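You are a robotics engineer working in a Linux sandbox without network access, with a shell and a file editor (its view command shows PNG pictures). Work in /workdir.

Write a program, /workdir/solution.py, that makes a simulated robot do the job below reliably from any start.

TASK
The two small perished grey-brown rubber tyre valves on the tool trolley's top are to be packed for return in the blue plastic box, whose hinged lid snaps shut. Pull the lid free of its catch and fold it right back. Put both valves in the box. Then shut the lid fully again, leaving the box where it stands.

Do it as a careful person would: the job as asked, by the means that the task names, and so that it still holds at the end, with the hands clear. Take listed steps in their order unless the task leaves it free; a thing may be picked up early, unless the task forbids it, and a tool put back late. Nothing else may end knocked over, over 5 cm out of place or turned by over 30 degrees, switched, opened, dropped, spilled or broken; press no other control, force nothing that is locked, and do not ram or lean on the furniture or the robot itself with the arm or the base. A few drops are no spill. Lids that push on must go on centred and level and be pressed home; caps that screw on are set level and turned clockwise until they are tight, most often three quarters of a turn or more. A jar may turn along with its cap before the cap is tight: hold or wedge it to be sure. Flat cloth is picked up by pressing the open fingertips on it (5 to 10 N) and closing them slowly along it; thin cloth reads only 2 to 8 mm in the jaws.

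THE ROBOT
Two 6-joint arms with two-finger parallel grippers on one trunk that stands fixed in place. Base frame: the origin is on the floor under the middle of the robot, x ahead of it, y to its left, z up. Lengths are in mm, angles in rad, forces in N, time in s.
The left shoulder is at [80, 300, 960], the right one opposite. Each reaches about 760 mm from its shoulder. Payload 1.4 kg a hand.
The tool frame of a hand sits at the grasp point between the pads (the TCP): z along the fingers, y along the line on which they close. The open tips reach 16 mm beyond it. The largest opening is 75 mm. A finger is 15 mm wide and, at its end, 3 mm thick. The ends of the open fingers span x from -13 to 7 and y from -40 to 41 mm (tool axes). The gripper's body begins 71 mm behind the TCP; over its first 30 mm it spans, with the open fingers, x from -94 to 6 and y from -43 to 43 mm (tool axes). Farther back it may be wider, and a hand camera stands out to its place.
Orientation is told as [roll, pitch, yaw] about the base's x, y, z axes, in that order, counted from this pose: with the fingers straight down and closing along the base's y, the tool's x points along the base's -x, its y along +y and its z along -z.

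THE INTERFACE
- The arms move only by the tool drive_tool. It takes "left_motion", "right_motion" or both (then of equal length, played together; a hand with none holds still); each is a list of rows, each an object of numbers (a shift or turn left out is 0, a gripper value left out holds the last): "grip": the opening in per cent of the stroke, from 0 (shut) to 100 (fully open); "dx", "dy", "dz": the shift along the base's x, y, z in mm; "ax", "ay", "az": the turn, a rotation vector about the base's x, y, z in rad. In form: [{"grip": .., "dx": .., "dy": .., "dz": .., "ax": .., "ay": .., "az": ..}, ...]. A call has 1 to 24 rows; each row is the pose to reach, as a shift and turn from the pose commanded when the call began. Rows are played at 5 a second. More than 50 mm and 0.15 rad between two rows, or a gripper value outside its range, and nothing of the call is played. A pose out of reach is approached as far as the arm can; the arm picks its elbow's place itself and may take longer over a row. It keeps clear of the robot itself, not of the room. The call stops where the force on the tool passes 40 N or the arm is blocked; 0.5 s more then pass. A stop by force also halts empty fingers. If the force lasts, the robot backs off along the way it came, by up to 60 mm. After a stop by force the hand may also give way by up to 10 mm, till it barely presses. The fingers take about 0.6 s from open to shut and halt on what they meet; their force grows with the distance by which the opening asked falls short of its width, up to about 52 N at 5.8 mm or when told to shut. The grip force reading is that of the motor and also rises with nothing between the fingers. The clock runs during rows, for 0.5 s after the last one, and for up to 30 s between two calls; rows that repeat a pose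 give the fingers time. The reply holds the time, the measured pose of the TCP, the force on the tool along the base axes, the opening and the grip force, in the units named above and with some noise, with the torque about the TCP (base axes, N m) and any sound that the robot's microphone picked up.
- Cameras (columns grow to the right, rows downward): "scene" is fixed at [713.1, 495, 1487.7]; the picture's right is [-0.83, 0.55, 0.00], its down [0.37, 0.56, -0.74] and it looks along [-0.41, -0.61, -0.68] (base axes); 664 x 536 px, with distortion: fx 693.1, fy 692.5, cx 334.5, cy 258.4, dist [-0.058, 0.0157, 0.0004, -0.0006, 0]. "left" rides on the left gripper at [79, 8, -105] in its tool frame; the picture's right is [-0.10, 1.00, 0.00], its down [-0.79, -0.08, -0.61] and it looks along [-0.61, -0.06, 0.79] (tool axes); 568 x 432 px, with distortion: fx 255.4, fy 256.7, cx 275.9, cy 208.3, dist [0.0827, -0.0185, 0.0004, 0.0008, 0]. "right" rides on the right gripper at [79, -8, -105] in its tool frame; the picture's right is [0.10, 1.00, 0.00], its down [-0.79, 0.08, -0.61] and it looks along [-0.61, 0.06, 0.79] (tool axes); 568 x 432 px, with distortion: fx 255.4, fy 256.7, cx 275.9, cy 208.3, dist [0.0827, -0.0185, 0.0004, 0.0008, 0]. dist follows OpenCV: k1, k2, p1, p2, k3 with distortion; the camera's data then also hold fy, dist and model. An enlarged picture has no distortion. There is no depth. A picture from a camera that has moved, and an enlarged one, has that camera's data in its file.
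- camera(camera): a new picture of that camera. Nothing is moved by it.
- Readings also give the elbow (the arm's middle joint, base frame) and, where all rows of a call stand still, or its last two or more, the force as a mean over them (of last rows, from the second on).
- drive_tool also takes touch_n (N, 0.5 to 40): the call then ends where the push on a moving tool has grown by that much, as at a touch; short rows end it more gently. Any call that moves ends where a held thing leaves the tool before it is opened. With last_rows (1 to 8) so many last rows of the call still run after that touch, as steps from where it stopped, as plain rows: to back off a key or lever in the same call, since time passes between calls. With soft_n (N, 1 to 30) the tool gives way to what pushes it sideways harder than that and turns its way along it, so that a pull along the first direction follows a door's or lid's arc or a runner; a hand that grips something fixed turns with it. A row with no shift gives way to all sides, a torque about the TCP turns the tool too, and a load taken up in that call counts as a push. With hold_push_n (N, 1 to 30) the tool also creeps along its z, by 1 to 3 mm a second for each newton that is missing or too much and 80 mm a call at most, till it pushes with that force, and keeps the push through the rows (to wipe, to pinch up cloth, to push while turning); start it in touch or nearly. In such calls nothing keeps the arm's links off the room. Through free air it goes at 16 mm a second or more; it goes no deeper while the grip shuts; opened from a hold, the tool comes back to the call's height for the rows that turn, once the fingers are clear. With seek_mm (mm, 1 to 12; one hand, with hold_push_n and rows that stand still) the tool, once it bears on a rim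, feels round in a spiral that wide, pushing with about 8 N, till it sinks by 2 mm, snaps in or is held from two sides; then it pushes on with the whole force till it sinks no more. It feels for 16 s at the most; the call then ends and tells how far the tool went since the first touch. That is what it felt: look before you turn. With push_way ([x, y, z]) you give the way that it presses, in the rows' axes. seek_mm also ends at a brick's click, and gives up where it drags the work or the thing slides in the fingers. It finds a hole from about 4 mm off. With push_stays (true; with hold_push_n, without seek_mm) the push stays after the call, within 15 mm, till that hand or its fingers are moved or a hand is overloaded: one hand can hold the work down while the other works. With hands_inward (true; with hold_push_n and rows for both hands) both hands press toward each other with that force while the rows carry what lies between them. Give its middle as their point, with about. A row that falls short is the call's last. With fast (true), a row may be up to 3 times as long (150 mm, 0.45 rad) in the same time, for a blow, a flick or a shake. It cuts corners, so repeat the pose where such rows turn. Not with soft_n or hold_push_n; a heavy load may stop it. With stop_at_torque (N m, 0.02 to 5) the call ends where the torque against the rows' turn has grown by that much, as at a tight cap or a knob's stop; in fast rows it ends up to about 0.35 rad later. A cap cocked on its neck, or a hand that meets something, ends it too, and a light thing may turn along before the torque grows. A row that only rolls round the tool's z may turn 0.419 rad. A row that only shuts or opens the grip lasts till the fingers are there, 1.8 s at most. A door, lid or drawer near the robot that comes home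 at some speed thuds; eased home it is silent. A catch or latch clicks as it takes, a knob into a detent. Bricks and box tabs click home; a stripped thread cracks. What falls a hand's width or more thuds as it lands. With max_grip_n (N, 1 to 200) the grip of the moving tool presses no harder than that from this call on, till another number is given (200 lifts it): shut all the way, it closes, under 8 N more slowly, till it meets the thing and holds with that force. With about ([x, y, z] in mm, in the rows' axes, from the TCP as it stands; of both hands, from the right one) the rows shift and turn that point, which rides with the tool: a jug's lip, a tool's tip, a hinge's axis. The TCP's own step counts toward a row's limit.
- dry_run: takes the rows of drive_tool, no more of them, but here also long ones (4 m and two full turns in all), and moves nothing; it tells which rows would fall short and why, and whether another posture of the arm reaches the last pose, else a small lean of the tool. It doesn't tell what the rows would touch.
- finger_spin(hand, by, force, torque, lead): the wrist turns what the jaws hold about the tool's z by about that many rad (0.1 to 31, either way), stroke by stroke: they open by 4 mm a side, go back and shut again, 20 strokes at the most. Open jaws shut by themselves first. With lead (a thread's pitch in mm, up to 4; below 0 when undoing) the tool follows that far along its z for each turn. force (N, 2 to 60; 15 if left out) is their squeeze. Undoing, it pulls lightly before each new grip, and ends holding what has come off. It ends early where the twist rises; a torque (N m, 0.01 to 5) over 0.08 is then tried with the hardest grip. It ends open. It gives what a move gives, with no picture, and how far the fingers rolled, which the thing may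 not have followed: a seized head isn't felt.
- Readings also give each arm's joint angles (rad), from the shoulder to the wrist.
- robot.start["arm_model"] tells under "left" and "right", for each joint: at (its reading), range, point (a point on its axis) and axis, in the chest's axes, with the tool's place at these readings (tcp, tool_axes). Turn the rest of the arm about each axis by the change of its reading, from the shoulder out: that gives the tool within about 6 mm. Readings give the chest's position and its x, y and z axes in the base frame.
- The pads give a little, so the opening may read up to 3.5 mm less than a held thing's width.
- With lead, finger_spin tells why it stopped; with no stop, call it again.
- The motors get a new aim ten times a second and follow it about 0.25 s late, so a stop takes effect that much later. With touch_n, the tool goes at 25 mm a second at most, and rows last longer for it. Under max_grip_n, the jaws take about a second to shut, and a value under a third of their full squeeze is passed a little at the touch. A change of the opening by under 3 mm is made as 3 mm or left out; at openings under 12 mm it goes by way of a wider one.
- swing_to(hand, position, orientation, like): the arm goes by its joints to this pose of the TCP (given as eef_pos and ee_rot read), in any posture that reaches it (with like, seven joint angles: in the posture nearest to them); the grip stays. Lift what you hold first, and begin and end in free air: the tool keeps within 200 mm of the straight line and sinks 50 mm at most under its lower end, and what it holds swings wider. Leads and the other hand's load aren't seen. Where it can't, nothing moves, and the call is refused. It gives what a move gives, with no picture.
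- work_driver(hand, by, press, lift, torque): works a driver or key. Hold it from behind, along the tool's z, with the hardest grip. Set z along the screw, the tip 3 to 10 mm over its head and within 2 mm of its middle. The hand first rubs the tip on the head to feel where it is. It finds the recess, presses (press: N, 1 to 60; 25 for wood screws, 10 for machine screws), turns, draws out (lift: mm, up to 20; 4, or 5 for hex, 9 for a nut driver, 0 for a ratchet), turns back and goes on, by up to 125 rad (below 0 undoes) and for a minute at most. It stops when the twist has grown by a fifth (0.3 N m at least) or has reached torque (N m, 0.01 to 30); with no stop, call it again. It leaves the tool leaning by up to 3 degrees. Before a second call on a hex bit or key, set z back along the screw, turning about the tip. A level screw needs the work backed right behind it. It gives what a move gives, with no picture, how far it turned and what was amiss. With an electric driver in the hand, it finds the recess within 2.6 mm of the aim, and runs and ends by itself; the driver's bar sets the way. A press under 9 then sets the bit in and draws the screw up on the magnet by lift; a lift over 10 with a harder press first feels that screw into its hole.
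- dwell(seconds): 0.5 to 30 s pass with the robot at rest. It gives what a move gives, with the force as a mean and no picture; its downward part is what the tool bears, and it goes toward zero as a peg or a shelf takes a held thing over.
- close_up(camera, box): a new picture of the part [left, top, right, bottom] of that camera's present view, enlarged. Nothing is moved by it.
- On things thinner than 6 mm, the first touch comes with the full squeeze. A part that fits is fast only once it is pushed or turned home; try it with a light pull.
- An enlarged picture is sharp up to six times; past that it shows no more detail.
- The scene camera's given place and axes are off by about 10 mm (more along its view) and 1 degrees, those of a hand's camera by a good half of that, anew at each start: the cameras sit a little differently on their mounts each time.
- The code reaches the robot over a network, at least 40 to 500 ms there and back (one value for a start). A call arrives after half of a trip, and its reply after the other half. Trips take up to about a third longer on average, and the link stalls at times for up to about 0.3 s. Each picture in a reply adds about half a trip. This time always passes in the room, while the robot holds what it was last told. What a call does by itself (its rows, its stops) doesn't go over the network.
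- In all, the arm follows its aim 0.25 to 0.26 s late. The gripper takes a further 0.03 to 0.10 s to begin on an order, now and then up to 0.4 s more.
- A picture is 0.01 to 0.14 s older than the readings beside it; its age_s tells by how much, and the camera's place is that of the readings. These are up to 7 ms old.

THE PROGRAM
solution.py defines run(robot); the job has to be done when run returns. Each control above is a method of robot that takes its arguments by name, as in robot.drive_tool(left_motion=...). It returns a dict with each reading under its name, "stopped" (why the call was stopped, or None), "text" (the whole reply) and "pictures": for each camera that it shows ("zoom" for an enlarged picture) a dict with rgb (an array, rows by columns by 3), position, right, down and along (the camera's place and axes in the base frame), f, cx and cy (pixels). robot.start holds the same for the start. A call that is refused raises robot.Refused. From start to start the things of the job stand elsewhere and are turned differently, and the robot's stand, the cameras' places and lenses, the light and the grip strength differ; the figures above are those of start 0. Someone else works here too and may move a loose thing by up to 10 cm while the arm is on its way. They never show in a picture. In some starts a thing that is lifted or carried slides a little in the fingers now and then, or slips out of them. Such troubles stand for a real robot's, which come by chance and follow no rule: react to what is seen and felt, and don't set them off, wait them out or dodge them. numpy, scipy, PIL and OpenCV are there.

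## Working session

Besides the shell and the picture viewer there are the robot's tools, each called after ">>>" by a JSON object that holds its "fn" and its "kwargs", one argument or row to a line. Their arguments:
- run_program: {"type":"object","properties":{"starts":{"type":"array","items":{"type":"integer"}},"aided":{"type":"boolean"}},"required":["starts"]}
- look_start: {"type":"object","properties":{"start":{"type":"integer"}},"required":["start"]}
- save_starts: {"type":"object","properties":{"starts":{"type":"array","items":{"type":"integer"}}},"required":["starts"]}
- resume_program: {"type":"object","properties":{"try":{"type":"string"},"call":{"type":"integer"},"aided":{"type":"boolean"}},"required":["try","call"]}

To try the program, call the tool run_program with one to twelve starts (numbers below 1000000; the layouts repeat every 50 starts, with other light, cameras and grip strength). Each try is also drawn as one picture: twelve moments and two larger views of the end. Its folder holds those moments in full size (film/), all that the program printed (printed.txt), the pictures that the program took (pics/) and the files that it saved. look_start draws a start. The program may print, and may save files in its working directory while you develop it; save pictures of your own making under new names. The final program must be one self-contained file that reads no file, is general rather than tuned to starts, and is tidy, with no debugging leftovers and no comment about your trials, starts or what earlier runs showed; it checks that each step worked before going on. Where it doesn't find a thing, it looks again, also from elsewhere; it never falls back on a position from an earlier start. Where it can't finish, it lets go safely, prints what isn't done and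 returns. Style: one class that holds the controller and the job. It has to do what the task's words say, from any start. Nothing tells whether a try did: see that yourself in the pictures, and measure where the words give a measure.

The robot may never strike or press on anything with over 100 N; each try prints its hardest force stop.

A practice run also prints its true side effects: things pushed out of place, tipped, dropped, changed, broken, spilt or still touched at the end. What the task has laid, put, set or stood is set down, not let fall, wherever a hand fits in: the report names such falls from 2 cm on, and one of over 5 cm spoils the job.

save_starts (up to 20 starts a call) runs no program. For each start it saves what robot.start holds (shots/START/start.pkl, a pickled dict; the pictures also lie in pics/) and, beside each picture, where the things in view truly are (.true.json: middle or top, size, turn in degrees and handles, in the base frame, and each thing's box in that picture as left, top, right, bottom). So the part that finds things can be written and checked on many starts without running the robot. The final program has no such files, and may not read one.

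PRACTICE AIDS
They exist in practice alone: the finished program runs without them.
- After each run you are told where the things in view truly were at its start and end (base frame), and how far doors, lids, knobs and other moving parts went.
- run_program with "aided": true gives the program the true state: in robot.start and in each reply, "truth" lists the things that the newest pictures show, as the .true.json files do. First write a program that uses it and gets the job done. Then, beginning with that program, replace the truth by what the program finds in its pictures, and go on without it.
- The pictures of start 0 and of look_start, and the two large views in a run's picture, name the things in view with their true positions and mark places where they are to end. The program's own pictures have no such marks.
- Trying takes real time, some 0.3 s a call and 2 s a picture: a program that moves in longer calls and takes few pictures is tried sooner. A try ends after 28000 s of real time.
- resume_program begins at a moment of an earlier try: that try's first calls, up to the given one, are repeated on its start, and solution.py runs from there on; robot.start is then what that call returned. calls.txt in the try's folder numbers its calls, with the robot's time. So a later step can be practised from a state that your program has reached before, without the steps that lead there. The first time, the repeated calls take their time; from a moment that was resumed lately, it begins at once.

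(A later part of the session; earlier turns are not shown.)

View /workdir/tmp/m0.png

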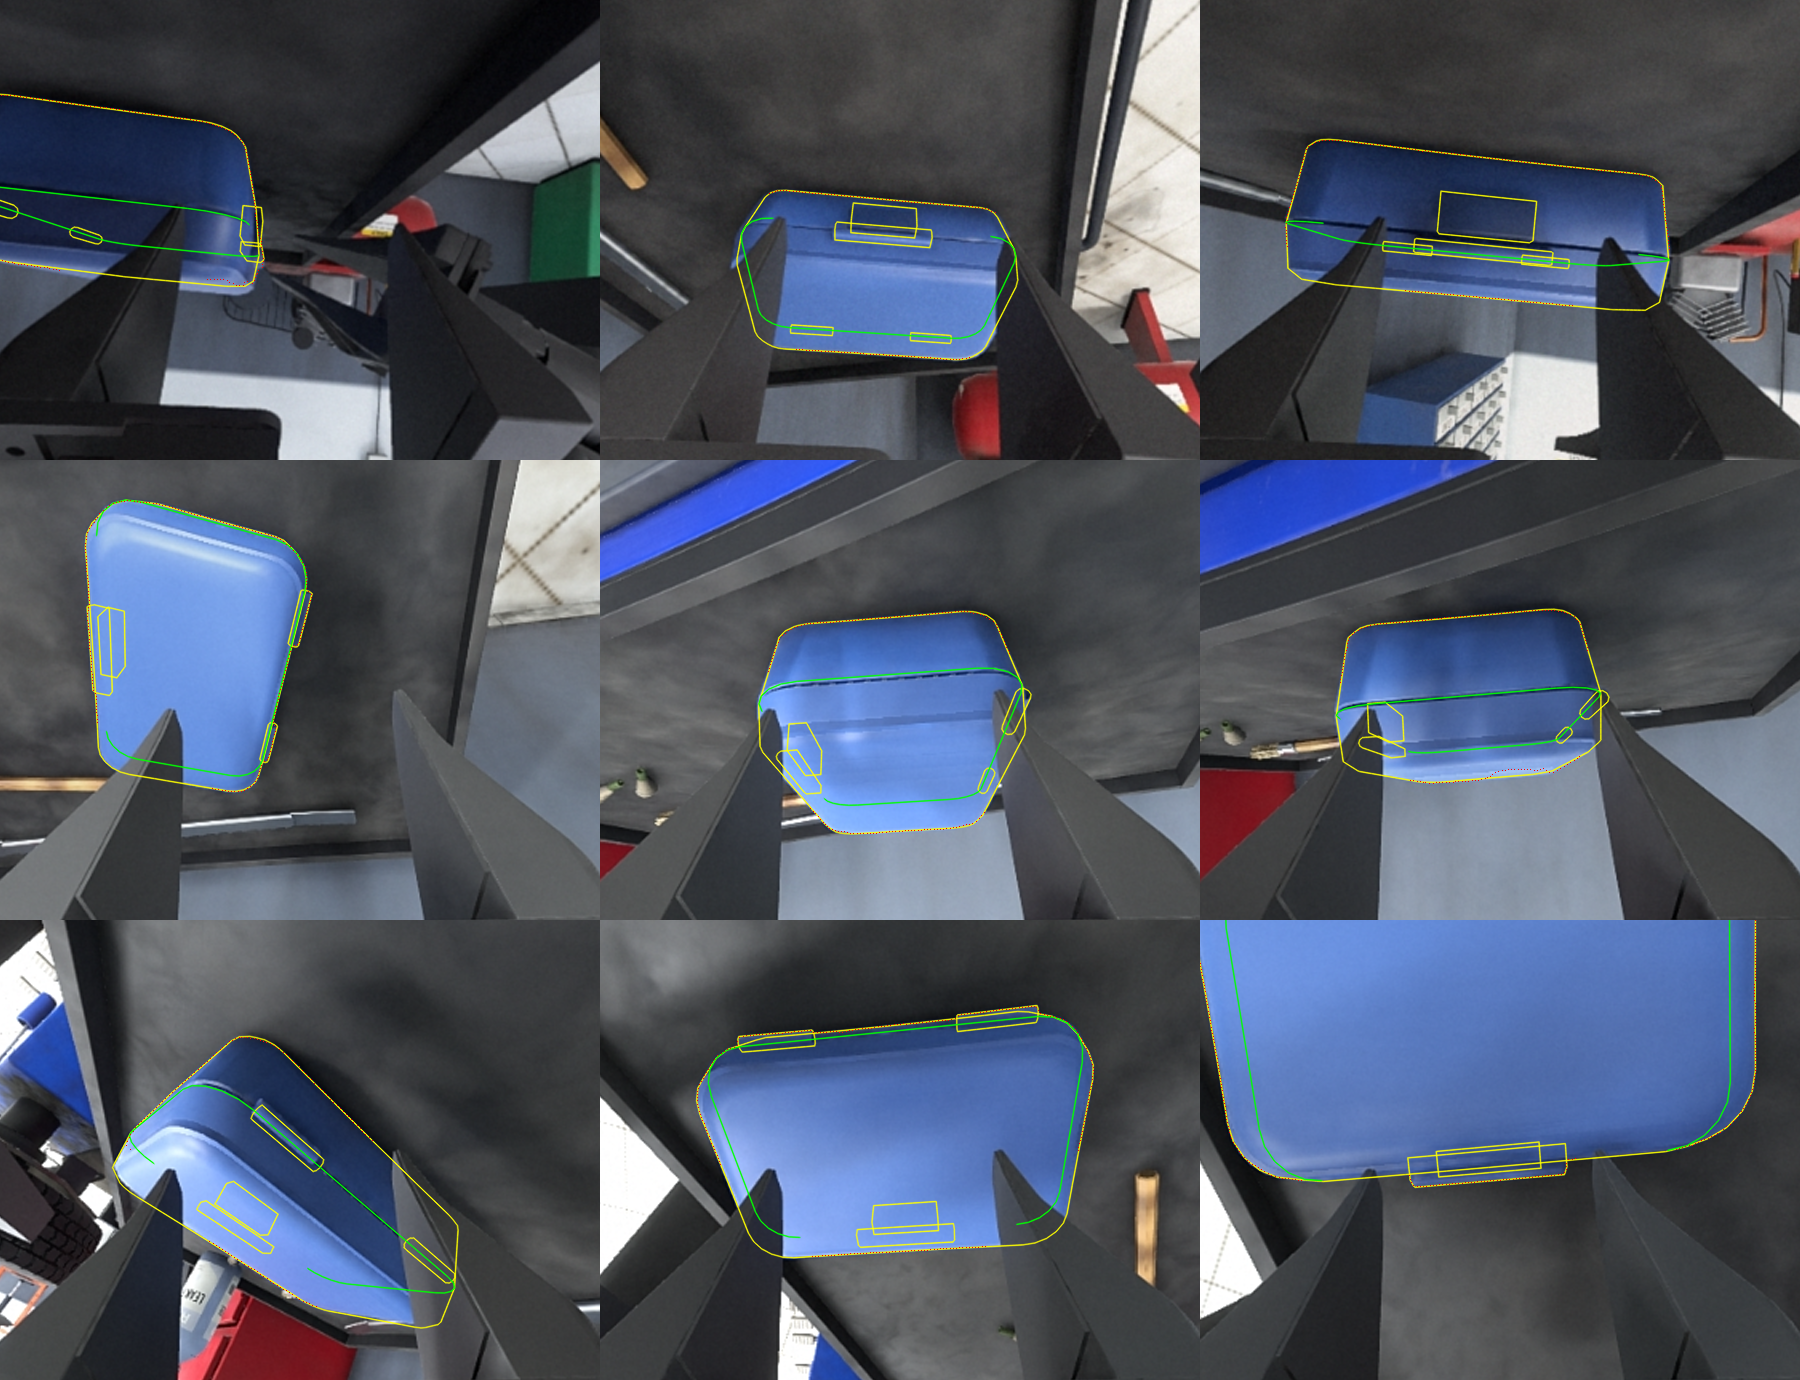

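```bash
cd /workdir && ls && cat kit.py && cat vis.py && cat plan_test.py && cat solution.py
```

```text
__pycache__
kit.py
pics
plan_test.py
runs
shots
solution.py
start0
tmp
vis.py
"""development helpers"""
import numpy as np, cv2, pickle, json
from scipy.spatial.transform import Rotation as Rot
R0=np.diag([-1.,1.,-1.])
def rpy2R(rpy): return Rot.from_euler('xyz',rpy).as_matrix()@R0
def R2rpy(R): return Rot.from_matrix(R@R0).as_euler('xyz')
def rv(v): return Rot.from_rotvec(v).as_matrix()
def unit(v):
    v=np.asarray(v,float); return v/np.linalg.norm(v)
class Arm:
    def __init__(s,m,chest=(0,0,960.)):
        s.idx=[0,1,3,4,5,6]
        s.at=np.array(m['at'])[s.idx]; s.rng=np.array(m['range'])[s.idx]
        s.pt=np.array(m['point'])[s.idx]+np.array(chest); s.ax=np.array([unit(m['axis'][i]) for i in s.idx])
        s.tcp=np.array(m['tcp'])+np.array(chest); U,_,V=np.linalg.svd(np.array(m['tool_axes']).T); s.R=U@V
    def fk(s,q,full=False):
        R=np.eye(3); t=np.zeros(3); P=[];A=[]
        for i in range(6):
            P.append(R@s.pt[i]+t); A.append(R@s.ax[i])
            Ri=cv2.Rodrigues(s.ax[i]*(q[i]-s.at[i]))[0]
            t=R@(s.pt[i]-Ri@s.pt[i])+t; R=R@Ri
        p=R@s.tcp+t
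        if full: return p,R@s.R,np.array(P),np.array(A)
        return p,R@s.R
    def ik(s,p,R,q0=None,it=60,margin=0.0):
        q=(s.at if q0 is None else np.array(q0)).copy()
        lo,hi=s.rng[:,0]+margin,s.rng[:,1]-margin
        for k in range(it):
            pp,RR,P,A=s.fk(q,True)
            e=np.r_[p-pp,200*cv2.Rodrigues(R@RR.T)[0].ravel()]
            if np.linalg.norm(e)<0.2: break
            J=np.vstack([np.cross(A,pp-P).T,200*A.T])
            dq=np.linalg.solve(J.T@J+100*np.eye(6),J.T@e)
            m=np.abs(dq).max()
            if m>0.4: dq*=0.4/m
            q=np.clip(q+dq,lo,hi)
        return q,np.linalg.norm(e)
class Dev:
    def __init__(s,robot,verbose=True):
        s.r=robot; s.last=dict(robot.start); s.v=verbose; s.n=0; s.log=[]
        s.cmd={h:s.pose(h) for h in('left','right')}
        s.truth=robot.start.get('truth')
    def pose(s,h): return np.array(s.last[h+'_eef_pos'],float),rpy2R(s.last[h+'_ee_rot'])
    def take(s,rep,tag=''):
        s.last.update(rep); s.n+=1
        if rep.get('truth'): s.truth=rep['truth']
        s.log.append({**{k:v for k,v in rep.items() if k!='pictures'},'cmd':dict(s.cmd)}); pickle.dump(s.log,open('log.pkl','wb'))
        return rep
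    def show(s,h,tag=''):
        L=s.last; c=s.cmd[h]; p,R=s.pose(h)
        print(f"[{s.n}] {tag} t={L['clock']} {h} pos {p} err {np.round(p-c[0],1)} roterr {np.round(np.degrees(Rot.from_matrix(R@c[1].T).as_rotvec()),1)} F {L[h+'_wrist_force']} T {L[h+'_torque']} gap {L[h+'_finger_gap']} gf {L[h+'_gripper_force']} stop {L.get('stopped')}")
    def rows(s,h,p,R,step=40,rstep=0.13,n=None):
        p0,R0_=s.cmd[h]; d=np.array(p,float)-p0; w=Rot.from_matrix(R@R0_.T).as_rotvec()
        if n is None: n=max(1,int(np.ceil(max(np.linalg.norm(d)/step,np.linalg.norm(w)/rstep))))
        return [(p0+d*k/n,rv(w*k/n)@R0_) for k in range(1,n+1)]
    def play(s,paths,grip=None,tag='',**kw):
        n=max(len(p) for p in paths.values())
        for a in range(0,n,24):
            args={}
            for h,path in paths.items():
                path=(path+[path[-1]]*n)[:n][a:a+24]; p0,R0_=s.cmd[h]; rows=[]
                for p,R in path:
                    d=p-p0; w=Rot.from_matrix(R@R0_.T).as_rotvec()
                    row=dict(dx=float(d[0]),dy=float(d[1]),dz=float(d[2]),ax=float(w[0]),ay=float(w[1]),az=float(w[2]))
                    if grip is not None: row['grip']=float(grip)
                    rows.append(row)
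                args[h+'_motion']=rows; s.cmd[h]=path[-1]
            rep=s.take(s.r.drive_tool(**args,**kw))
            for h in paths:
                if s.v: s.show(h,tag)
            extra=[l for l in rep['text'].split('\n') if not l.startswith(('left_','right_','left joints','right joints','chest','clock'))]
            if extra and s.v: print('    ',extra)
            if rep['stopped']:
                for h in paths: s.cmd[h]=s.pose(h)
                break
        return rep
    def move(s,h,p=None,R=None,grip=None,step=40,rstep=0.13,hold=0,tag='',**kw):
        p=s.cmd[h][0] if p is None else np.array(p,float); R=s.cmd[h][1] if R is None else R
        path=s.rows(h,p,R,step,rstep); path+= [path[-1]]*hold
        return s.play({h:path},grip,tag,**kw)
    def pic(s,cam,name=None,box=None):
        rep=s.r.camera(camera=cam) if box is None else s.r.close_up(camera=cam,box=[int(b) for b in box])
        s.take(rep); P=rep['pictures']; P=P.get('zoom') or P[cam]
        if name:
            cv2.imwrite(name+'.png',P['rgb'][...,::-1])
            pickle.dump((P,{k:v for k,v in s.last.items() if k!='pictures'}),open(name+'.pkl','wb'))
        return P
    def thing(s,name):
        T=s.truth['things'] if isinstance(s.truth,dict) else s.truth
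        return [t for t in T if t['name']==name]
def project(P,X):
    X=np.atleast_2d(X)-P['position']; M=np.array([P['right'],P['down'],P['along']]); c=X@M.T
    x,y=c[:,0]/c[:,2],c[:,1]/c[:,2]
    if P.get('dist') is not None:
        k1,k2,p1,p2,k3=P['dist']; r=x*x+y*y; g=1+k1*r+k2*r*r+k3*r**3
        x,y=x*g+2*p1*x*y+p2*(r+2*x*x),y*g+p1*(r+2*y*y)+2*p2*x*y
    return np.c_[P['f']*x+P['cx'],P.get('fy',P['f'])*y+P['cy']]
def frame(z,x):
    z=unit(z); x=unit(np.array(x,float)-z*np.dot(x,z)); return np.c_[x,np.cross(z,x),z]
def status(d):
    for t in d.thing('lunch box')+d.thing('lunch box lid'):
        print('      ',t['name'],t['centre'],{k:t[k] for k in('yaw','tilt','now','handles') if k in t})
from kit import *
from scipy.optimize import least_squares
from scipy import ndimage as ndi
def ringp(a,b,r,z,n=6):
    t=np.concatenate([np.linspace(0,np.pi/2,n)+k*np.pi/2 for k in range(4)])
    sx=np.repeat([1,-1,-1,1],n); sy=np.repeat([1,1,-1,-1],n)
    return np.c_[sx*(a-r)+r*np.cos(t),sy*(b-r)+r*np.sin(t),np.full(4*n,z)]
def bar(x,z,r,y0,y1,n=10):
    t=np.arange(n)*2*np.pi/n
    return np.vstack([np.c_[x+r*np.cos(t),np.full(n,y),z+r*np.sin(t)] for y in(y0,y1)])
def cub(x0,x1,y,z0,z1): return np.array([[a,b,c] for a in(x0,x1) for b in(-y,y) for c in(z0,z1)],float)
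SH=dict(a=69,r=26,d0=9,d1=6,z1=3,dl=2.4,zl=67,dl2=4.5,zl2=70,dm=10,zm=74,dt=25,zt=77,tx=72.3,ty=35,hx=-71,hr=3.5,hy0=38,hy1=76,px=73,pz0=23,py=24.5)
def parts(s=SH):
    a,r=s['a'],s['r']
    body=np.vstack([ringp(a-d,105-d,max(r-d,4),z) for d,z in[(s['d0'],0),(s['d1'],s['z1']),(0,43),(0,44.5),(s['dl'],s['zl']),(s['dl2'],s['zl2']),(s['dm'],s['zm']),(s['dt'],s['zt'])]])
    tab=np.vstack([bar(s['tx'],50,3.5,-s['ty']+1,s['ty']-1),cub(62,s['tx'],s['ty'],47,53)])
    return [body,tab,bar(s['hx'],44,s['hr'],s['hy0'],s['hy1']),bar(s['hx'],44,s['hr'],-s['hy0'],-s['hy1']),cub(60,s['px'],s['py'],s['pz0'],42)]
def sdist(pts,polys):
    D=[]
    for v in polys:
        h=v[cv2.convexHull(v.astype(np.float32),returnPoints=False).ravel()]
        e=np.roll(h,-1,0)-h; n=np.c_[e[:,1],-e[:,0]]; n/=np.linalg.norm(n,axis=1)[:,None]+1e-12
        D.append((pts@n.T-(h*n).sum(1)).max(1))
    return np.min(D,0)
def K(P): return np.array([[P['f'],0,P['cx']],[0,P.get('fy',P['f']),P['cy']],[0,0,1.]])
def undist(P,uv):
    d=P.get('dist'); return cv2.undistortPoints(np.asarray(uv,float).reshape(-1,1,2),K(P),None if d is None else np.array(d,float))[:,0]
def camR(P):
    U,_,V=np.linalg.svd(np.c_[P['right'],P['down'],P['along']]); return U@V
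def norm_proj(P,X):
    c=(X-P['position'])@camR(P); return c[:,:2]/np.maximum(c[:,2:],5)
def blue(rgb):
    f=cv2.GaussianBlur(rgb.astype(np.float32),(0,0),0.7); bl=f[...,2]-f[...,0]
    m=(bl>22)&(f[...,1]>0.3*f[...,2])&(f[...,2]>1.55*f[...,0])
    return cv2.morphologyEx(m.astype(np.uint8),cv2.MORPH_OPEN,np.ones((3,3))),bl
def fingers(gap):
    out=[]
    for s in(1,-1):
        g=gap/2
        out.append(np.array([[7,s*g,16],[7,s*(g+3),16],[-4,s*g,16],[-4,s*(g+3),16],[7,s*g,-58],[7,s*(g+30),-58],[-80,s*g,-58],[-80,s*(g+30),-58]],float))
    out.append(cub(-94,9,60,-90,-56))
    return out
def hand_mask(P,p,R,gap,grow):
    m=np.zeros(P['rgb'].shape[:2],np.uint8)
    for f in fingers(gap):
        u=project(P,f@R.T+p); cv2.fillConvexPoly(m,cv2.convexHull(np.clip(u,-3000,3000).astype(np.int32)),1)
    return cv2.dilate(m,np.ones((2*grow+1,2*grow+1),np.uint8))
def contour(P,pred,hide=None,every=2):
    m,bl=blue(P['rgb']); n,l,st,_=cv2.connectedComponentsWithStats(m)
    keep=np.zeros(n,bool)
    for i in range(1,n): keep[i]=st[i,4]>30 and (pred[l==i].mean()>0.4)
    m=ndi.binary_fill_holes(cv2.morphologyEx(keep[l].astype(np.uint8),cv2.MORPH_CLOSE,np.ones((5,5))))
    out=[]
    for c in cv2.findContours(m.astype(np.uint8),0,1)[0]:
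        if len(c)<30: continue
        c=c[:,0].astype(float)
        cs=ndi.gaussian_filter1d(c,1.5,axis=0,mode='wrap'); t=np.roll(cs,-1,0)-np.roll(cs,1,0); nn=np.c_[t[:,1],-t[:,0]]; nn/=np.linalg.norm(nn,axis=1)[:,None]+1e-9
        k=np.arange(-3,3.01,0.25); S=cs[:,None]+nn[:,None]*k[None,:,None]
        v=ndi.map_coordinates(bl,[S[...,1],S[...,0]],order=1,mode='nearest'); g=np.abs(np.gradient(v,axis=1))**3
        o=(g*k).sum(1)/(g.sum(1)+1e-9); p=cs+nn*o[:,None]
        ok=(c[:,0]>3)&(c[:,1]>3)&(c[:,0]<m.shape[1]-4)&(c[:,1]<m.shape[0]-4)
        if hide is not None: ok&=hide[c[:,1].astype(int),c[:,0].astype(int)]==0
        out.append(p[ok][::every])
    return np.vstack(out) if out else np.zeros((0,2))
def pred_mask(P,c,R):
    m=np.zeros(P['rgb'].shape[:2],np.uint8)
    u=norm_proj(P,parts()[0]@R.T+c)*P['f']+[P['cx'],P['cy']]
    cv2.fillConvexPoly(m,cv2.convexHull(np.clip(u,-3000,3000).astype(np.int32)),1); return m
def numjac(res,h): return lambda x:np.array([(res(x+h*e)-res(x-h*e))/(2*h) for e in np.eye(len(x))]).T
def fit_box(P,c,R,hide=None,sig=(15,15,15,3,3,3)):
    pts=contour(P,pred_mask(P,c,R),hide); q=undist(P,pts)*P['f']; PT=parts()
    pose=lambda x:(c+x[:3],rv(np.radians(x[3:]))@R)
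    def res(x):
        cc,RR=pose(x); return sdist(q,[norm_proj(P,p@RR.T+cc)*P['f'] for p in PT])
    x=np.zeros(6)
    for fs in(8,2,0.6):
        f=lambda x:np.r_[res(x),x/np.array(sig)*fs*2]
        x=least_squares(f,x,jac=numjac(f,0.02),loss='cauchy',f_scale=fs,max_nfev=15).x
    r=res(x)
    return pose(x)+(pts,r)
def overlay(P,c,R,pts=None,k=1.0,s=SH,extra=()):
    im=cv2.resize(P['rgb'][...,::-1],None,fx=k,fy=k,interpolation=cv2.INTER_CUBIC)
    dr=lambda u,col,cl=True:cv2.polylines(im,[np.round(np.clip((u+.5)*k*16-8,-1e5,1e5)).astype(np.int32)],cl,col,1,cv2.LINE_AA,4)
    for p in parts(s):
        X=p@R.T+c; i=cv2.convexHull(norm_proj(P,X).astype(np.float32),returnPoints=False).ravel(); X=X[i]
        X=np.vstack([X[j]+(X[(j+1)%len(X)]-X[j])*t for j in range(len(X)) for t in np.arange(0,1,.125)])
        dr(project(P,X),(0,255,255))
    for X in extra: dr(project(P,X),(0,255,0),False)
    if pts is not None:
        for u in pts: cv2.circle(im,tuple(np.round((u+.5)*k-.5).astype(int).tolist()),0,(0,0,255),-1)
    return im
from kit import *
def over(front,th,roll=0):
    f=np.array([np.cos(front),np.sin(front),0]); up=np.array([0,0,1.])
    z=-np.cos(th)*up-np.sin(th)*f
    return rv(f*roll)@frame(z,-f+up*1e-3)
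def out(front,th):
    f=np.array([np.cos(front),np.sin(front),0]); up=np.array([0,0,1.])
    z=-np.cos(th)*up-np.sin(th)*f
    return frame(z,f)
r=np.radians
c=np.array([461,170,770.]); fr=r(-110); f=np.array([np.cos(fr),np.sin(fr),0]); Z=np.array([0,0,1.]); h=c+72*f+50*Z
views=[('right',[300,-200,1020],rpy2R([0,-0.1,0.4])),
 ('right',h+100*f+110*Z,out(fr,r(15))),
 ('right',h+80*f+40*Z,out(fr,r(35))),
 ('right',h+70*f+15*Z,out(fr,r(52))),
 ('right',h+100*f+110*Z,out(fr,r(15))),
 ('right',[300,-200,1020],rpy2R([0,-0.1,0.4])),
 ('left',[400,250,1000],rpy2R([0,0,0])),
 ('left',c+[-20,0,200],rpy2R([0,-0.1,-0.3])),
 ('left',c+[0,0,130],rpy2R([0,-0.05,-0.3])),
 ('left',c+[-140,50,100],rpy2R([0,-0.5,-0.3])),
 ('left',c+[-150,70,75],rpy2R([0,-0.85,-0.3])),
 ('left',c+[-60,130,160],rpy2R([0,-0.3,-0.8])),
 ('left',c+[-30,140,90],rpy2R([-0.5,-0.4,-0.9])),
 ('left',c-50*f+170*Z,over(fr,r(0))),
 ('left',h+120*Z,over(fr,r(10))),
 ('left',h+60*Z,over(fr,r(10))),
 ('left',h+10*f+50*Z,over(fr,r(30))),
 ('left',h+20*f+25*Z,over(fr,r(30))),
 ('left',h-50*f+70*Z,over(fr,r(20))),
]
if __name__=='__main__':
    d=pickle.load(open('/workdir/shots/0/start.pkl','rb'))
    A={h:Arm(d['arm_model'][h]) for h in('left','right')}
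    for a,p,R in views:
        q,e=A[a].ik(np.array(p,float),R); print(a,np.round(q,2),round(e,1))
import sys; sys.path.insert(0,'/workdir')
from plan_test import *
def run(robot):
    d=Dev(robot,False)
    d.move('left',[330,380,980])
    d.move('right',[300,-300,1020])
    for i,(a,p,R) in enumerate(views):
        d.move(a,p,R,hold=1)
        if i in(4,5): continue
        d.pic(a,'v%02d'%i)
        if i in(2,3,8,10,12,16,17,18): d.pic(a,'z%02d'%i,[170,120,390,290])
    # the left hand as the right camera sees it
    d.move('left',[330,250,1020],rpy2R([0,0,0]))
    d.move('left',[330,100,1000],rpy2R([0,0,0]))
    d.move('right',[330,-100,1020],rpy2R([0,-0.9,1.57]))
    for n,R,g in(('a',rpy2R([0,0,0]),100),('b',rpy2R([0,0,0]),0),('c',rpy2R([0,0,1.57]),100),('d',rpy2R([0,0,1.57]),0)):
        d.move('left',None,R,grip=g,hold=3)
        P=d.pic('right','h'+n); u=project(P,d.pose('left')[0]+[0,0,25])[0]
        d.pic('right','hz'+n,[u[0]-80,u[1]-60,u[0]+80,u[1]+60])
```

```bash
cd /workdir && ls runs shots tmp && cat tmp/tab.py && python3 tmp/tab.py && cat shots/25/pics/*scene*.true.json | head -150
```

```text
runs:
002_start1
004_start5
005_start5
006_start5
007_start1
007_start13
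007_start16
007_start6
008_start5
009_start25

shots:
0
1
10
11
12
13
14
15
16
17
18
19
2
20
21
22
23
24
25
26
27
28
29
3
4
5
6
7
8
9

tmp:
m0.png
m1.png
mont.py
ov.py
shape.py
shape2.py
tab.py
import json,pickle,numpy as np,glob,os
for s in sorted(int(os.path.basename(p)) for p in glob.glob('shots/*')):
    T={}
    for c in ['scene','left','right']:
        for t in json.load(open(f'shots/{s}/pics/000_{c}.true.json'))['things']:
            T.setdefault(t['name'],{})[tuple(t['centre'])]=t
    d=pickle.load(open(f'shots/{s}/start.pkl','rb'))
    b=list(T['lunch box'].values())[0]; l=list(T['lunch box lid'].values())[0]
    h=np.array(l['handles'][0]); p=np.array(l['pivot']); c=np.array(b['centre'])
    fd=np.degrees(np.arctan2(*(h-p)[[1,0]]))
    print(s,'box',b['centre'],b['size'],'yaw',b['yaw'],'front dir %.0f'%fd,'h-p %.0f %.0f'%(np.hypot(*(h-p)[:2]),(h-p)[2]),'pz',p[2],l['shut_open'],'|',[(v['centre'],v['yaw']) for v in T.get('perished snap-in valve',{}).values()],'bottle',[v['centre'] for v in T.get('leak finder bottle',{}).values()], 'drawer',[ (v['centre'],v['axis']) for v in T.get('sockets drawer',{}).values()], [k for k in T if k not in('lunch box','lunch box lid','perished snap-in valve','leak finder bottle','sockets drawer','spanners drawer','paste brush')])
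0 box [470.0, 139.0, 791.0] [210.0, 138.0, 43.0] yaw 2.0 front dir -88 h-p 143 6 pz 814.0 [0.0, 105.0] | [([523.0, -150.0, 779.0], -133.0), ([523.0, -199.0, 779.0], -172.0)] bottle [[520.0, -295.0, 865.0]] drawer [([488.0, -5.0, 676.0], [-1.0, 0.0, 0.0])] []
1 box [454.0, 84.0, 791.0] [210.0, 138.0, 43.0] yaw -63.0 front dir -153 h-p 143 6 pz 814.0 [0.0, 105.0] | [([523.0, -150.0, 779.0], -133.0), ([523.0, -199.0, 779.0], -172.0)] bottle [[520.0, -295.0, 865.0]] drawer [([488.0, -5.0, 676.0], [-1.0, 0.0, 0.0])] ['fire hose nozzle']
2 box [491.0, 165.0, 791.0] [210.0, 138.0, 43.0] yaw 161.0 front dir 71 h-p 143 6 pz 814.0 [0.0, 105.0] | [([473.0, -150.0, 779.0], -133.0), ([473.0, -199.0, 779.0], -172.0)] bottle [[470.0, -295.0, 865.0]] drawer [([438.0, -5.0, 676.0], [-1.0, 0.0, 0.0])] ['long tyre lever']
3 box [459.0, 206.0, 791.0] [210.0, 138.0, 43.0] yaw 53.0 front dir -36 h-p 143 6 pz 814.0 [0.0, 105.0] | [([523.0, -100.0, 779.0], -133.0), ([523.0, -149.0, 779.0], -172.0)] bottle [[520.0, -245.0, 865.0]] drawer [([488.0, 45.0, 676.0], [-1.0, 0.0, 0.0])] ['long tyre lever']
4 box [470.0, 191.0, 791.0] [210.0, 138.0, 43.0] yaw 155.0 front dir 65 h-p 142 6 pz 814.0 [0.0, 105.0] | [([523.0, -100.0, 779.0], -133.0), ([523.0, -149.0, 779.0], -172.0)] bottle [[520.0, -245.0, 865.0]] drawer [([488.0, 45.0, 676.0], [-1.0, 0.0, 0.0])] ['fire hose nozzle', 'long tyre lever']
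5 box [543.0, 117.0, 791.0] [210.0, 138.0, 43.0] yaw -87.0 front dir -177 h-p 143 6 pz 814.0 [0.0, 105.0] | [([573.0, -100.0, 779.0], -133.0), ([573.0, -149.0, 779.0], -172.0)] bottle [[570.0, -245.0, 865.0]] drawer [([538.0, 45.0, 676.0], [-1.0, 0.0, 0.0])] []
6 box [517.0, 154.0, 791.0] [210.0, 138.0, 43.0] yaw 151.0 front dir 61 h-p 143 6 pz 814.0 [0.0, 105.0] | [([523.0, -150.0, 779.0], -133.0), ([523.0, -199.0, 779.0], -172.0)] bottle [[520.0, -295.0, 865.0]] drawer [([488.0, -5.0, 676.0], [-1.0, 0.0, 0.0])] []
7 box [475.0, 206.0, 791.0] [210.0, 138.0, 43.0] yaw 78.0 front dir -12 h-p 142 6 pz 814.0 [0.0, 105.0] | [([523.0, -100.0, 779.0], -133.0), ([523.0, -149.0, 779.0], -172.0)] bottle [[520.0, -245.0, 865.0]] drawer [([488.0, 45.0, 676.0], [-1.0, 0.0, 0.0])] ['long tyre lever']
8 box [472.0, 192.0, 791.0] [210.0, 138.0, 43.0] yaw 128.0 front dir 38 h-p 143 6 pz 814.0 [0.0, 105.0] | [([523.0, -150.0, 779.0], -133.0), ([523.0, -199.0, 779.0], -172.0)] bottle [[520.0, -295.0, 865.0]] drawer [([488.0, -5.0, 676.0], [-1.0, 0.0, 0.0])] ['fire hose nozzle']
9 box [585.0, 200.0, 791.0] [210.0, 138.0, 43.0] yaw -122.0 front dir 148 h-p 143 6 pz 814.0 [0.0, 105.0] | [([523.0, -100.0, 779.0], -133.0), ([523.0, -149.0, 779.0], -172.0)] bottle [[520.0, -245.0, 865.0]] drawer [([488.0, 45.0, 676.0], [-1.0, 0.0, 0.0])] ['long tyre lever']
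10 box [477.0, 30.0, 791.0] [210.0, 138.0, 43.0] yaw -91.0 front dir 178 h-p 143 6 pz 814.0 [0.0, 105.0] | [([573.0, -150.0, 779.0], -133.0), ([573.0, -199.0, 779.0], -172.0)] bottle [[570.0, -295.0, 865.0]] drawer [([538.0, -5.0, 676.0], [-1.0, 0.0, 0.0])] []
11 box [610.0, 172.0, 791.0] [210.0, 138.0, 43.0] yaw -8.0 front dir -97 h-p 142 6 pz 814.0 [0.0, 105.0] | [([573.0, -100.0, 779.0], -133.0), ([573.0, -149.0, 779.0], -172.0)] bottle [[570.0, -245.0, 865.0]] drawer [([538.0, 45.0, 676.0], [-1.0, 0.0, 0.0])] []
12 box [563.0, 186.0, 791.0] [210.0, 138.0, 43.0] yaw 55.0 front dir -35 h-p 142 6 pz 814.0 [0.0, 105.0] | [([573.0, -150.0, 779.0], -133.0), ([573.0, -199.0, 779.0], -172.0)] bottle [[570.0, -295.0, 865.0]] drawer [([538.0, -5.0, 676.0], [-1.0, 0.0, 0.0])] []
13 box [403.0, 54.0, 791.0] [210.0, 138.0, 43.0] yaw -118.0 front dir 153 h-p 143 6 pz 814.0 [0.0, 105.0] | [([473.0, -150.0, 779.0], -133.0), ([473.0, -199.0, 779.0], -172.0)] bottle [[470.0, -295.0, 865.0]] drawer [([438.0, -5.0, 676.0], [-1.0, 0.0, 0.0])] ['long tyre lever']
14 box [484.0, 193.0, 791.0] [210.0, 138.0, 43.0] yaw 64.0 front dir -26 h-p 143 6 pz 814.0 [0.0, 105.0] | [([523.0, -100.0, 779.0], -133.0), ([523.0, -149.0, 779.0], -172.0)] bottle [[520.0, -245.0, 865.0]] drawer [([488.0, 45.0, 676.0], [-1.0, 0.0, 0.0])] ['long tyre lever']
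15 box [470.0, 234.0, 791.0] [210.0, 138.0, 43.0] yaw 171.0 front dir 81 h-p 143 6 pz 814.0 [0.0, 105.0] | [([523.0, -100.0, 779.0], -133.0), ([523.0, -149.0, 779.0], -172.0)] bottle [[520.0, -245.0, 865.0]] drawer [([488.0, 45.0, 676.0], [-1.0, 0.0, 0.0])] ['long tyre lever']
16 box [460.0, 110.0, 791.0] [210.0, 138.0, 43.0] yaw 95.0 front dir 6 h-p 144 6 pz 814.0 [0.0, 105.0] | [([473.0, -50.0, 779.0], -133.0), ([473.0, -99.0, 779.0], -172.0)] bottle [[470.0, -195.0, 865.0]] drawer [([438.0, 95.0, 676.0], [-1.0, 0.0, 0.0])] ['long tyre lever', 'fire hose door', 'valves drawer']
17 box [498.0, 49.0, 791.0] [210.0, 138.0, 43.0] yaw 112.0 front dir 22 h-p 144 6 pz 814.0 [0.0, 105.0] | [([523.0, -150.0, 779.0], -133.0), ([523.0, -199.0, 779.0], -172.0)] bottle [[520.0, -295.0, 865.0]] drawer [([488.0, -5.0, 676.0], [-1.0, 0.0, 0.0])] []
18 box [468.0, 127.0, 791.0] [210.0, 138.0, 43.0] yaw -161.0 front dir 109 h-p 143 6 pz 814.0 [0.0, 105.0] | [([523.0, -150.0, 779.0], -133.0), ([523.0, -199.0, 779.0], -172.0)] bottle [[520.0, -295.0, 865.0]] drawer [([488.0, -5.0, 676.0], [-1.0, 0.0, 0.0])] []
19 box [444.0, 74.0, 791.0] [210.0, 138.0, 43.0] yaw -107.0 front dir 163 h-p 143 6 pz 814.0 [0.0, 105.0] | [([523.0, -100.0, 779.0], -133.0), ([523.0, -149.0, 779.0], -172.0)] bottle [[520.0, -245.0, 865.0]] drawer [([488.0, 45.0, 676.0], [-1.0, 0.0, 0.0])] ['long tyre lever']
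20 box [515.0, 19.0, 791.0] [210.0, 138.0, 43.0] yaw 98.0 front dir 8 h-p 143 6 pz 814.0 [0.0, 105.0] | [([573.0, -150.0, 779.0], -133.0), ([573.0, -199.0, 779.0], -172.0)] bottle [[570.0, -295.0, 865.0]] drawer [([538.0, -5.0, 676.0], [-1.0, 0.0, 0.0])] []
21 box [504.0, 229.0, 791.0] [210.0, 138.0, 43.0] yaw 0.0 front dir -90 h-p 143 6 pz 814.0 [0.0, 105.0] | [([523.0, -100.0, 779.0], -133.0), ([523.0, -149.0, 779.0], -172.0)] bottle [[520.0, -245.0, 865.0]] drawer [([488.0, 45.0, 676.0], [-1.0, 0.0, 0.0])] ['long tyre lever']
22 box [479.0, 278.0, 791.0] [210.0, 138.0, 43.0] yaw -45.0 front dir -135 h-p 143 6 pz 814.0 [0.0, 105.0] | [([473.0, -50.0, 779.0], -133.0), ([473.0, -99.0, 779.0], -172.0)] bottle [[470.0, -195.0, 865.0]] drawer [([438.0, 95.0, 676.0], [-1.0, 0.0, 0.0])] ['long tyre lever', 'fire hose door', 'valves drawer']
23 box [520.0, 241.0, 791.0] [210.0, 138.0, 43.0] yaw 124.0 front dir 34 h-p 143 6 pz 814.0 [0.0, 105.0] | [([523.0, -100.0, 779.0], -133.0), ([523.0, -149.0, 779.0], -172.0)] bottle [[520.0, -245.0, 865.0]] drawer [([488.0, 45.0, 676.0], [-1.0, 0.0, 0.0])] ['long tyre lever']
24 box [527.0, 235.0, 791.0] [210.0, 138.0, 43.0] yaw -10.0 front dir -100 h-p 143 6 pz 814.0 [0.0, 105.0] | [([473.0, -50.0, 779.0], -133.0), ([473.0, -99.0, 779.0], -172.0)] bottle [[470.0, -195.0, 865.0]] drawer [([438.0, 95.0, 676.0], [-1.0, 0.0, 0.0])] ['long tyre lever', 'fire hose door']
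25 box [461.0, 170.0, 791.0] [210.0, 138.0, 43.0] yaw -20.0 front dir -110 h-p 143 6 pz 814.0 [0.0, 105.0] | [([473.0, -100.0, 779.0], -133.0), ([473.0, -149.0, 779.0], -172.0)] bottle [[470.0, -245.0, 865.0]] drawer [([438.0, 45.0, 676.0], [-1.0, 0.0, 0.0])] ['fire hose nozzle', 'long tyre lever']
26 box [444.0, 197.0, 791.0] [210.0, 138.0, 43.0] yaw -112.0 front dir 158 h-p 143 6 pz 814.0 [0.0, 105.0] | [([473.0, -50.0, 779.0], -133.0), ([473.0, -99.0, 779.0], -172.0)] bottle [[470.0, -195.0, 865.0]] drawer [([438.0, 95.0, 676.0], [-1.0, 0.0, 0.0])] ['long tyre lever', 'fire hose door', 'valves drawer']
27 box [608.0, 145.0, 791.0] [210.0, 138.0, 43.0] yaw -91.0 front dir 179 h-p 143 6 pz 814.0 [0.0, 105.0] | [([573.0, -150.0, 779.0], -133.0), ([573.0, -199.0, 779.0], -172.0)] bottle [[570.0, -295.0, 865.0]] drawer [([538.0, -5.0, 676.0], [-1.0, 0.0, 0.0])] ['fire hose nozzle']
28 box [525.0, 117.0, 791.0] [210.0, 138.0, 43.0] yaw 5.0 front dir -84 h-p 144 6 pz 814.0 [0.0, 105.0] | [([473.0, -150.0, 779.0], -133.0), ([473.0, -199.0, 779.0], -172.0)] bottle [[470.0, -295.0, 865.0]] drawer [([438.0, -5.0, 676.0], [-1.0, 0.0, 0.0])] ['long tyre lever']
29 box [623.0, 205.0, 791.0] [210.0, 138.0, 43.0] yaw 48.0 front dir -42 h-p 143 6 pz 814.0 [0.0, 105.0] | [([573.0, -100.0, 779.0], -133.0), ([573.0, -149.0, 779.0], -172.0)] bottle [[570.0, -245.0, 865.0]] drawer [([538.0, 45.0, 676.0], [-1.0, 0.0, 0.0])] []
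{"time_s": 0.0, "things": [{"name": "lunch box lid", "centre": [460.0, 167.0, 837.0], "handles": [[437.0, 102.0, 820.0]], "moves": "turns", "axis": [-0.94, 0.34, 0.0], "pivot": [485.0, 237.0, 814.0], "now": -0.0, "shut_open": [0.0, 105.0], "box": [206, 271, 310, 370]}, {"name": "perished snap-in valve", "centre": [473.0, -100.0, 779.0], "size": [18.0, 44.0, 18.0], "yaw": -133.0, "tilt": 0, "foot_top_z": [770.0, 788.0], "box": [346, 258, 356, 276]}, {"name": "perished snap-in valve", "centre": [473.0, -149.0, 779.0], "size": [18.0, 44.0, 18.0], "yaw": -172.0, "tilt": 0, "foot_top_z": [770.0, 788.0], "box": [361, 247, 377, 264]}, {"name": "leak finder bottle", "centre": [470.0, -245.0, 865.0], "size": [72.0, 72.0, 190.0], "yaw": -110.0, "tilt": 0, "foot_top_z": [770.0, 960.0], "box": [382, 157, 419, 249]}, {"name": "lunch box", "centre": [461.0, 170.0, 791.0], "size": [210.0, 138.0, 43.0], "yaw": -20.0, "tilt": 0, "foot_top_z": [770.0, 813.0], "box": [203, 319, 310, 385]}, {"name": "sockets drawer", "centre": [438.0, 45.0, 676.0], "handles": [[254.0, 45.0, 697.0]], "moves": "slides", "axis": [-1.0, 0.0, 0.0], "now": 0.0, "shut_open": [0.0, 349.0], "box": [223, 283, 481, 514]}, {"name": "fire hose nozzle", "centre": [620.0, -465.0, 975.0], "size": [80.0, 78.0, 240.0], "yaw": -90.0, "tilt": 0, "foot_top_z": [855.0, 1095.0], "box": [409, 46, 418, 154]}, {"name": "paste brush", "centre": [593.0, -73.0, 778.0], "size": [255.0, 17.0, 18.0], "yaw": -98.0, "tilt": 18, "foot_top_z": [765.0, 790.0], "box": [246, 224, 349, 274]}, {"name": "spanners drawer", "centre": [438.0, 45.0, 601.0], "handles": [[254.0, 45.0, 622.0]], "moves": "slides", "axis": [-1.0, 0.0, 0.0], "now": 0.0, "shut_open": [0.0, 349.0], "box": [224, 313, 477, 540]}, {"name": "long tyre lever", "centre": [690.0, 45.0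, 777.0], "size": [500.0, 26.0, 14.0], "yaw": -88.0, "tilt": 0, "foot_top_z": [770.0, 784.0], "box": [119, 239, 251, 319]}]}
```

View /workdir/start0/pics/000_scene.png

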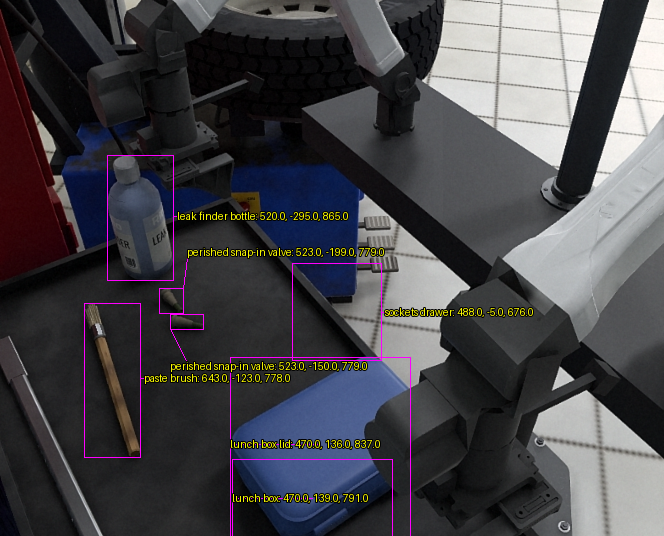

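```bash
cd /workdir && ls runs/009_start25 && cat tmp/mont.py && python3 tmp/mont.py tmp/m0.png 3 1 runs/009_start25/{z02,z03,z08,z10,z12,z16,z17,z18,hza}.png
```

```text
calls.txt
film
film.png
ha.pkl
ha.png
hb.pkl
hb.png
hc.pkl
hc.png
hd.pkl
hd.png
hza.pkl
hza.png
hzb.pkl
hzb.png
hzc.pkl
hzc.png
hzd.pkl
hzd.png
log.pkl
pics
printed.txt
solution.py
v00.pkl
v00.png
v01.pkl
v01.png
v02.pkl
v02.png
v03.pkl
v03.png
v06.pkl
v06.png
v07.pkl
v07.png
v08.pkl
v08.png
v09.pkl
v09.png
v10.pkl
v10.png
v11.pkl
v11.png
v12.pkl
v12.png
v13.pkl
v13.png
v14.pkl
v14.png
v15.pkl
v15.png
v16.pkl
v16.png
v17.pkl
v17.png
v18.pkl
v18.png
z02.pkl
z02.png
z03.pkl
z03.png
z08.pkl
z08.png
z10.pkl
z10.png
z12.pkl
z12.png
z16.pkl
z16.png
z17.pkl
z17.png
z18.pkl
z18.png
import cv2, numpy as np, sys
def montage(files, cols, scale, out, labels=None):
    ims=[]
    for i,f in enumerate(files):
        im=cv2.imread(f) if isinstance(f,str) else f.copy()
        im=cv2.resize(im,None,fx=scale,fy=scale,interpolation=cv2.INTER_AREA if scale<1 else cv2.INTER_CUBIC)
        if labels: cv2.putText(im,str(labels[i]),(5,20),cv2.FONT_HERSHEY_SIMPLEX,0.6,(0,255,255),2)
        ims.append(im)
    h=max(i.shape[0] for i in ims); w=max(i.shape[1] for i in ims)
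    rows=(len(ims)+cols-1)//cols
    M=np.zeros((rows*h,cols*w,3),np.uint8)
    for k,im in enumerate(ims):
        r,c=divmod(k,cols); M[r*h:r*h+im.shape[0],c*w:c*w+im.shape[1]]=im
    cv2.imwrite(out,M)
if __name__=='__main__':
    out=sys.argv[1]; cols=int(sys.argv[2]); sc=float(sys.argv[3]); fs=sys.argv[4:]
    montage(fs,cols,sc,out,[f.replace('/pics','')[-26:] for f in fs])
```

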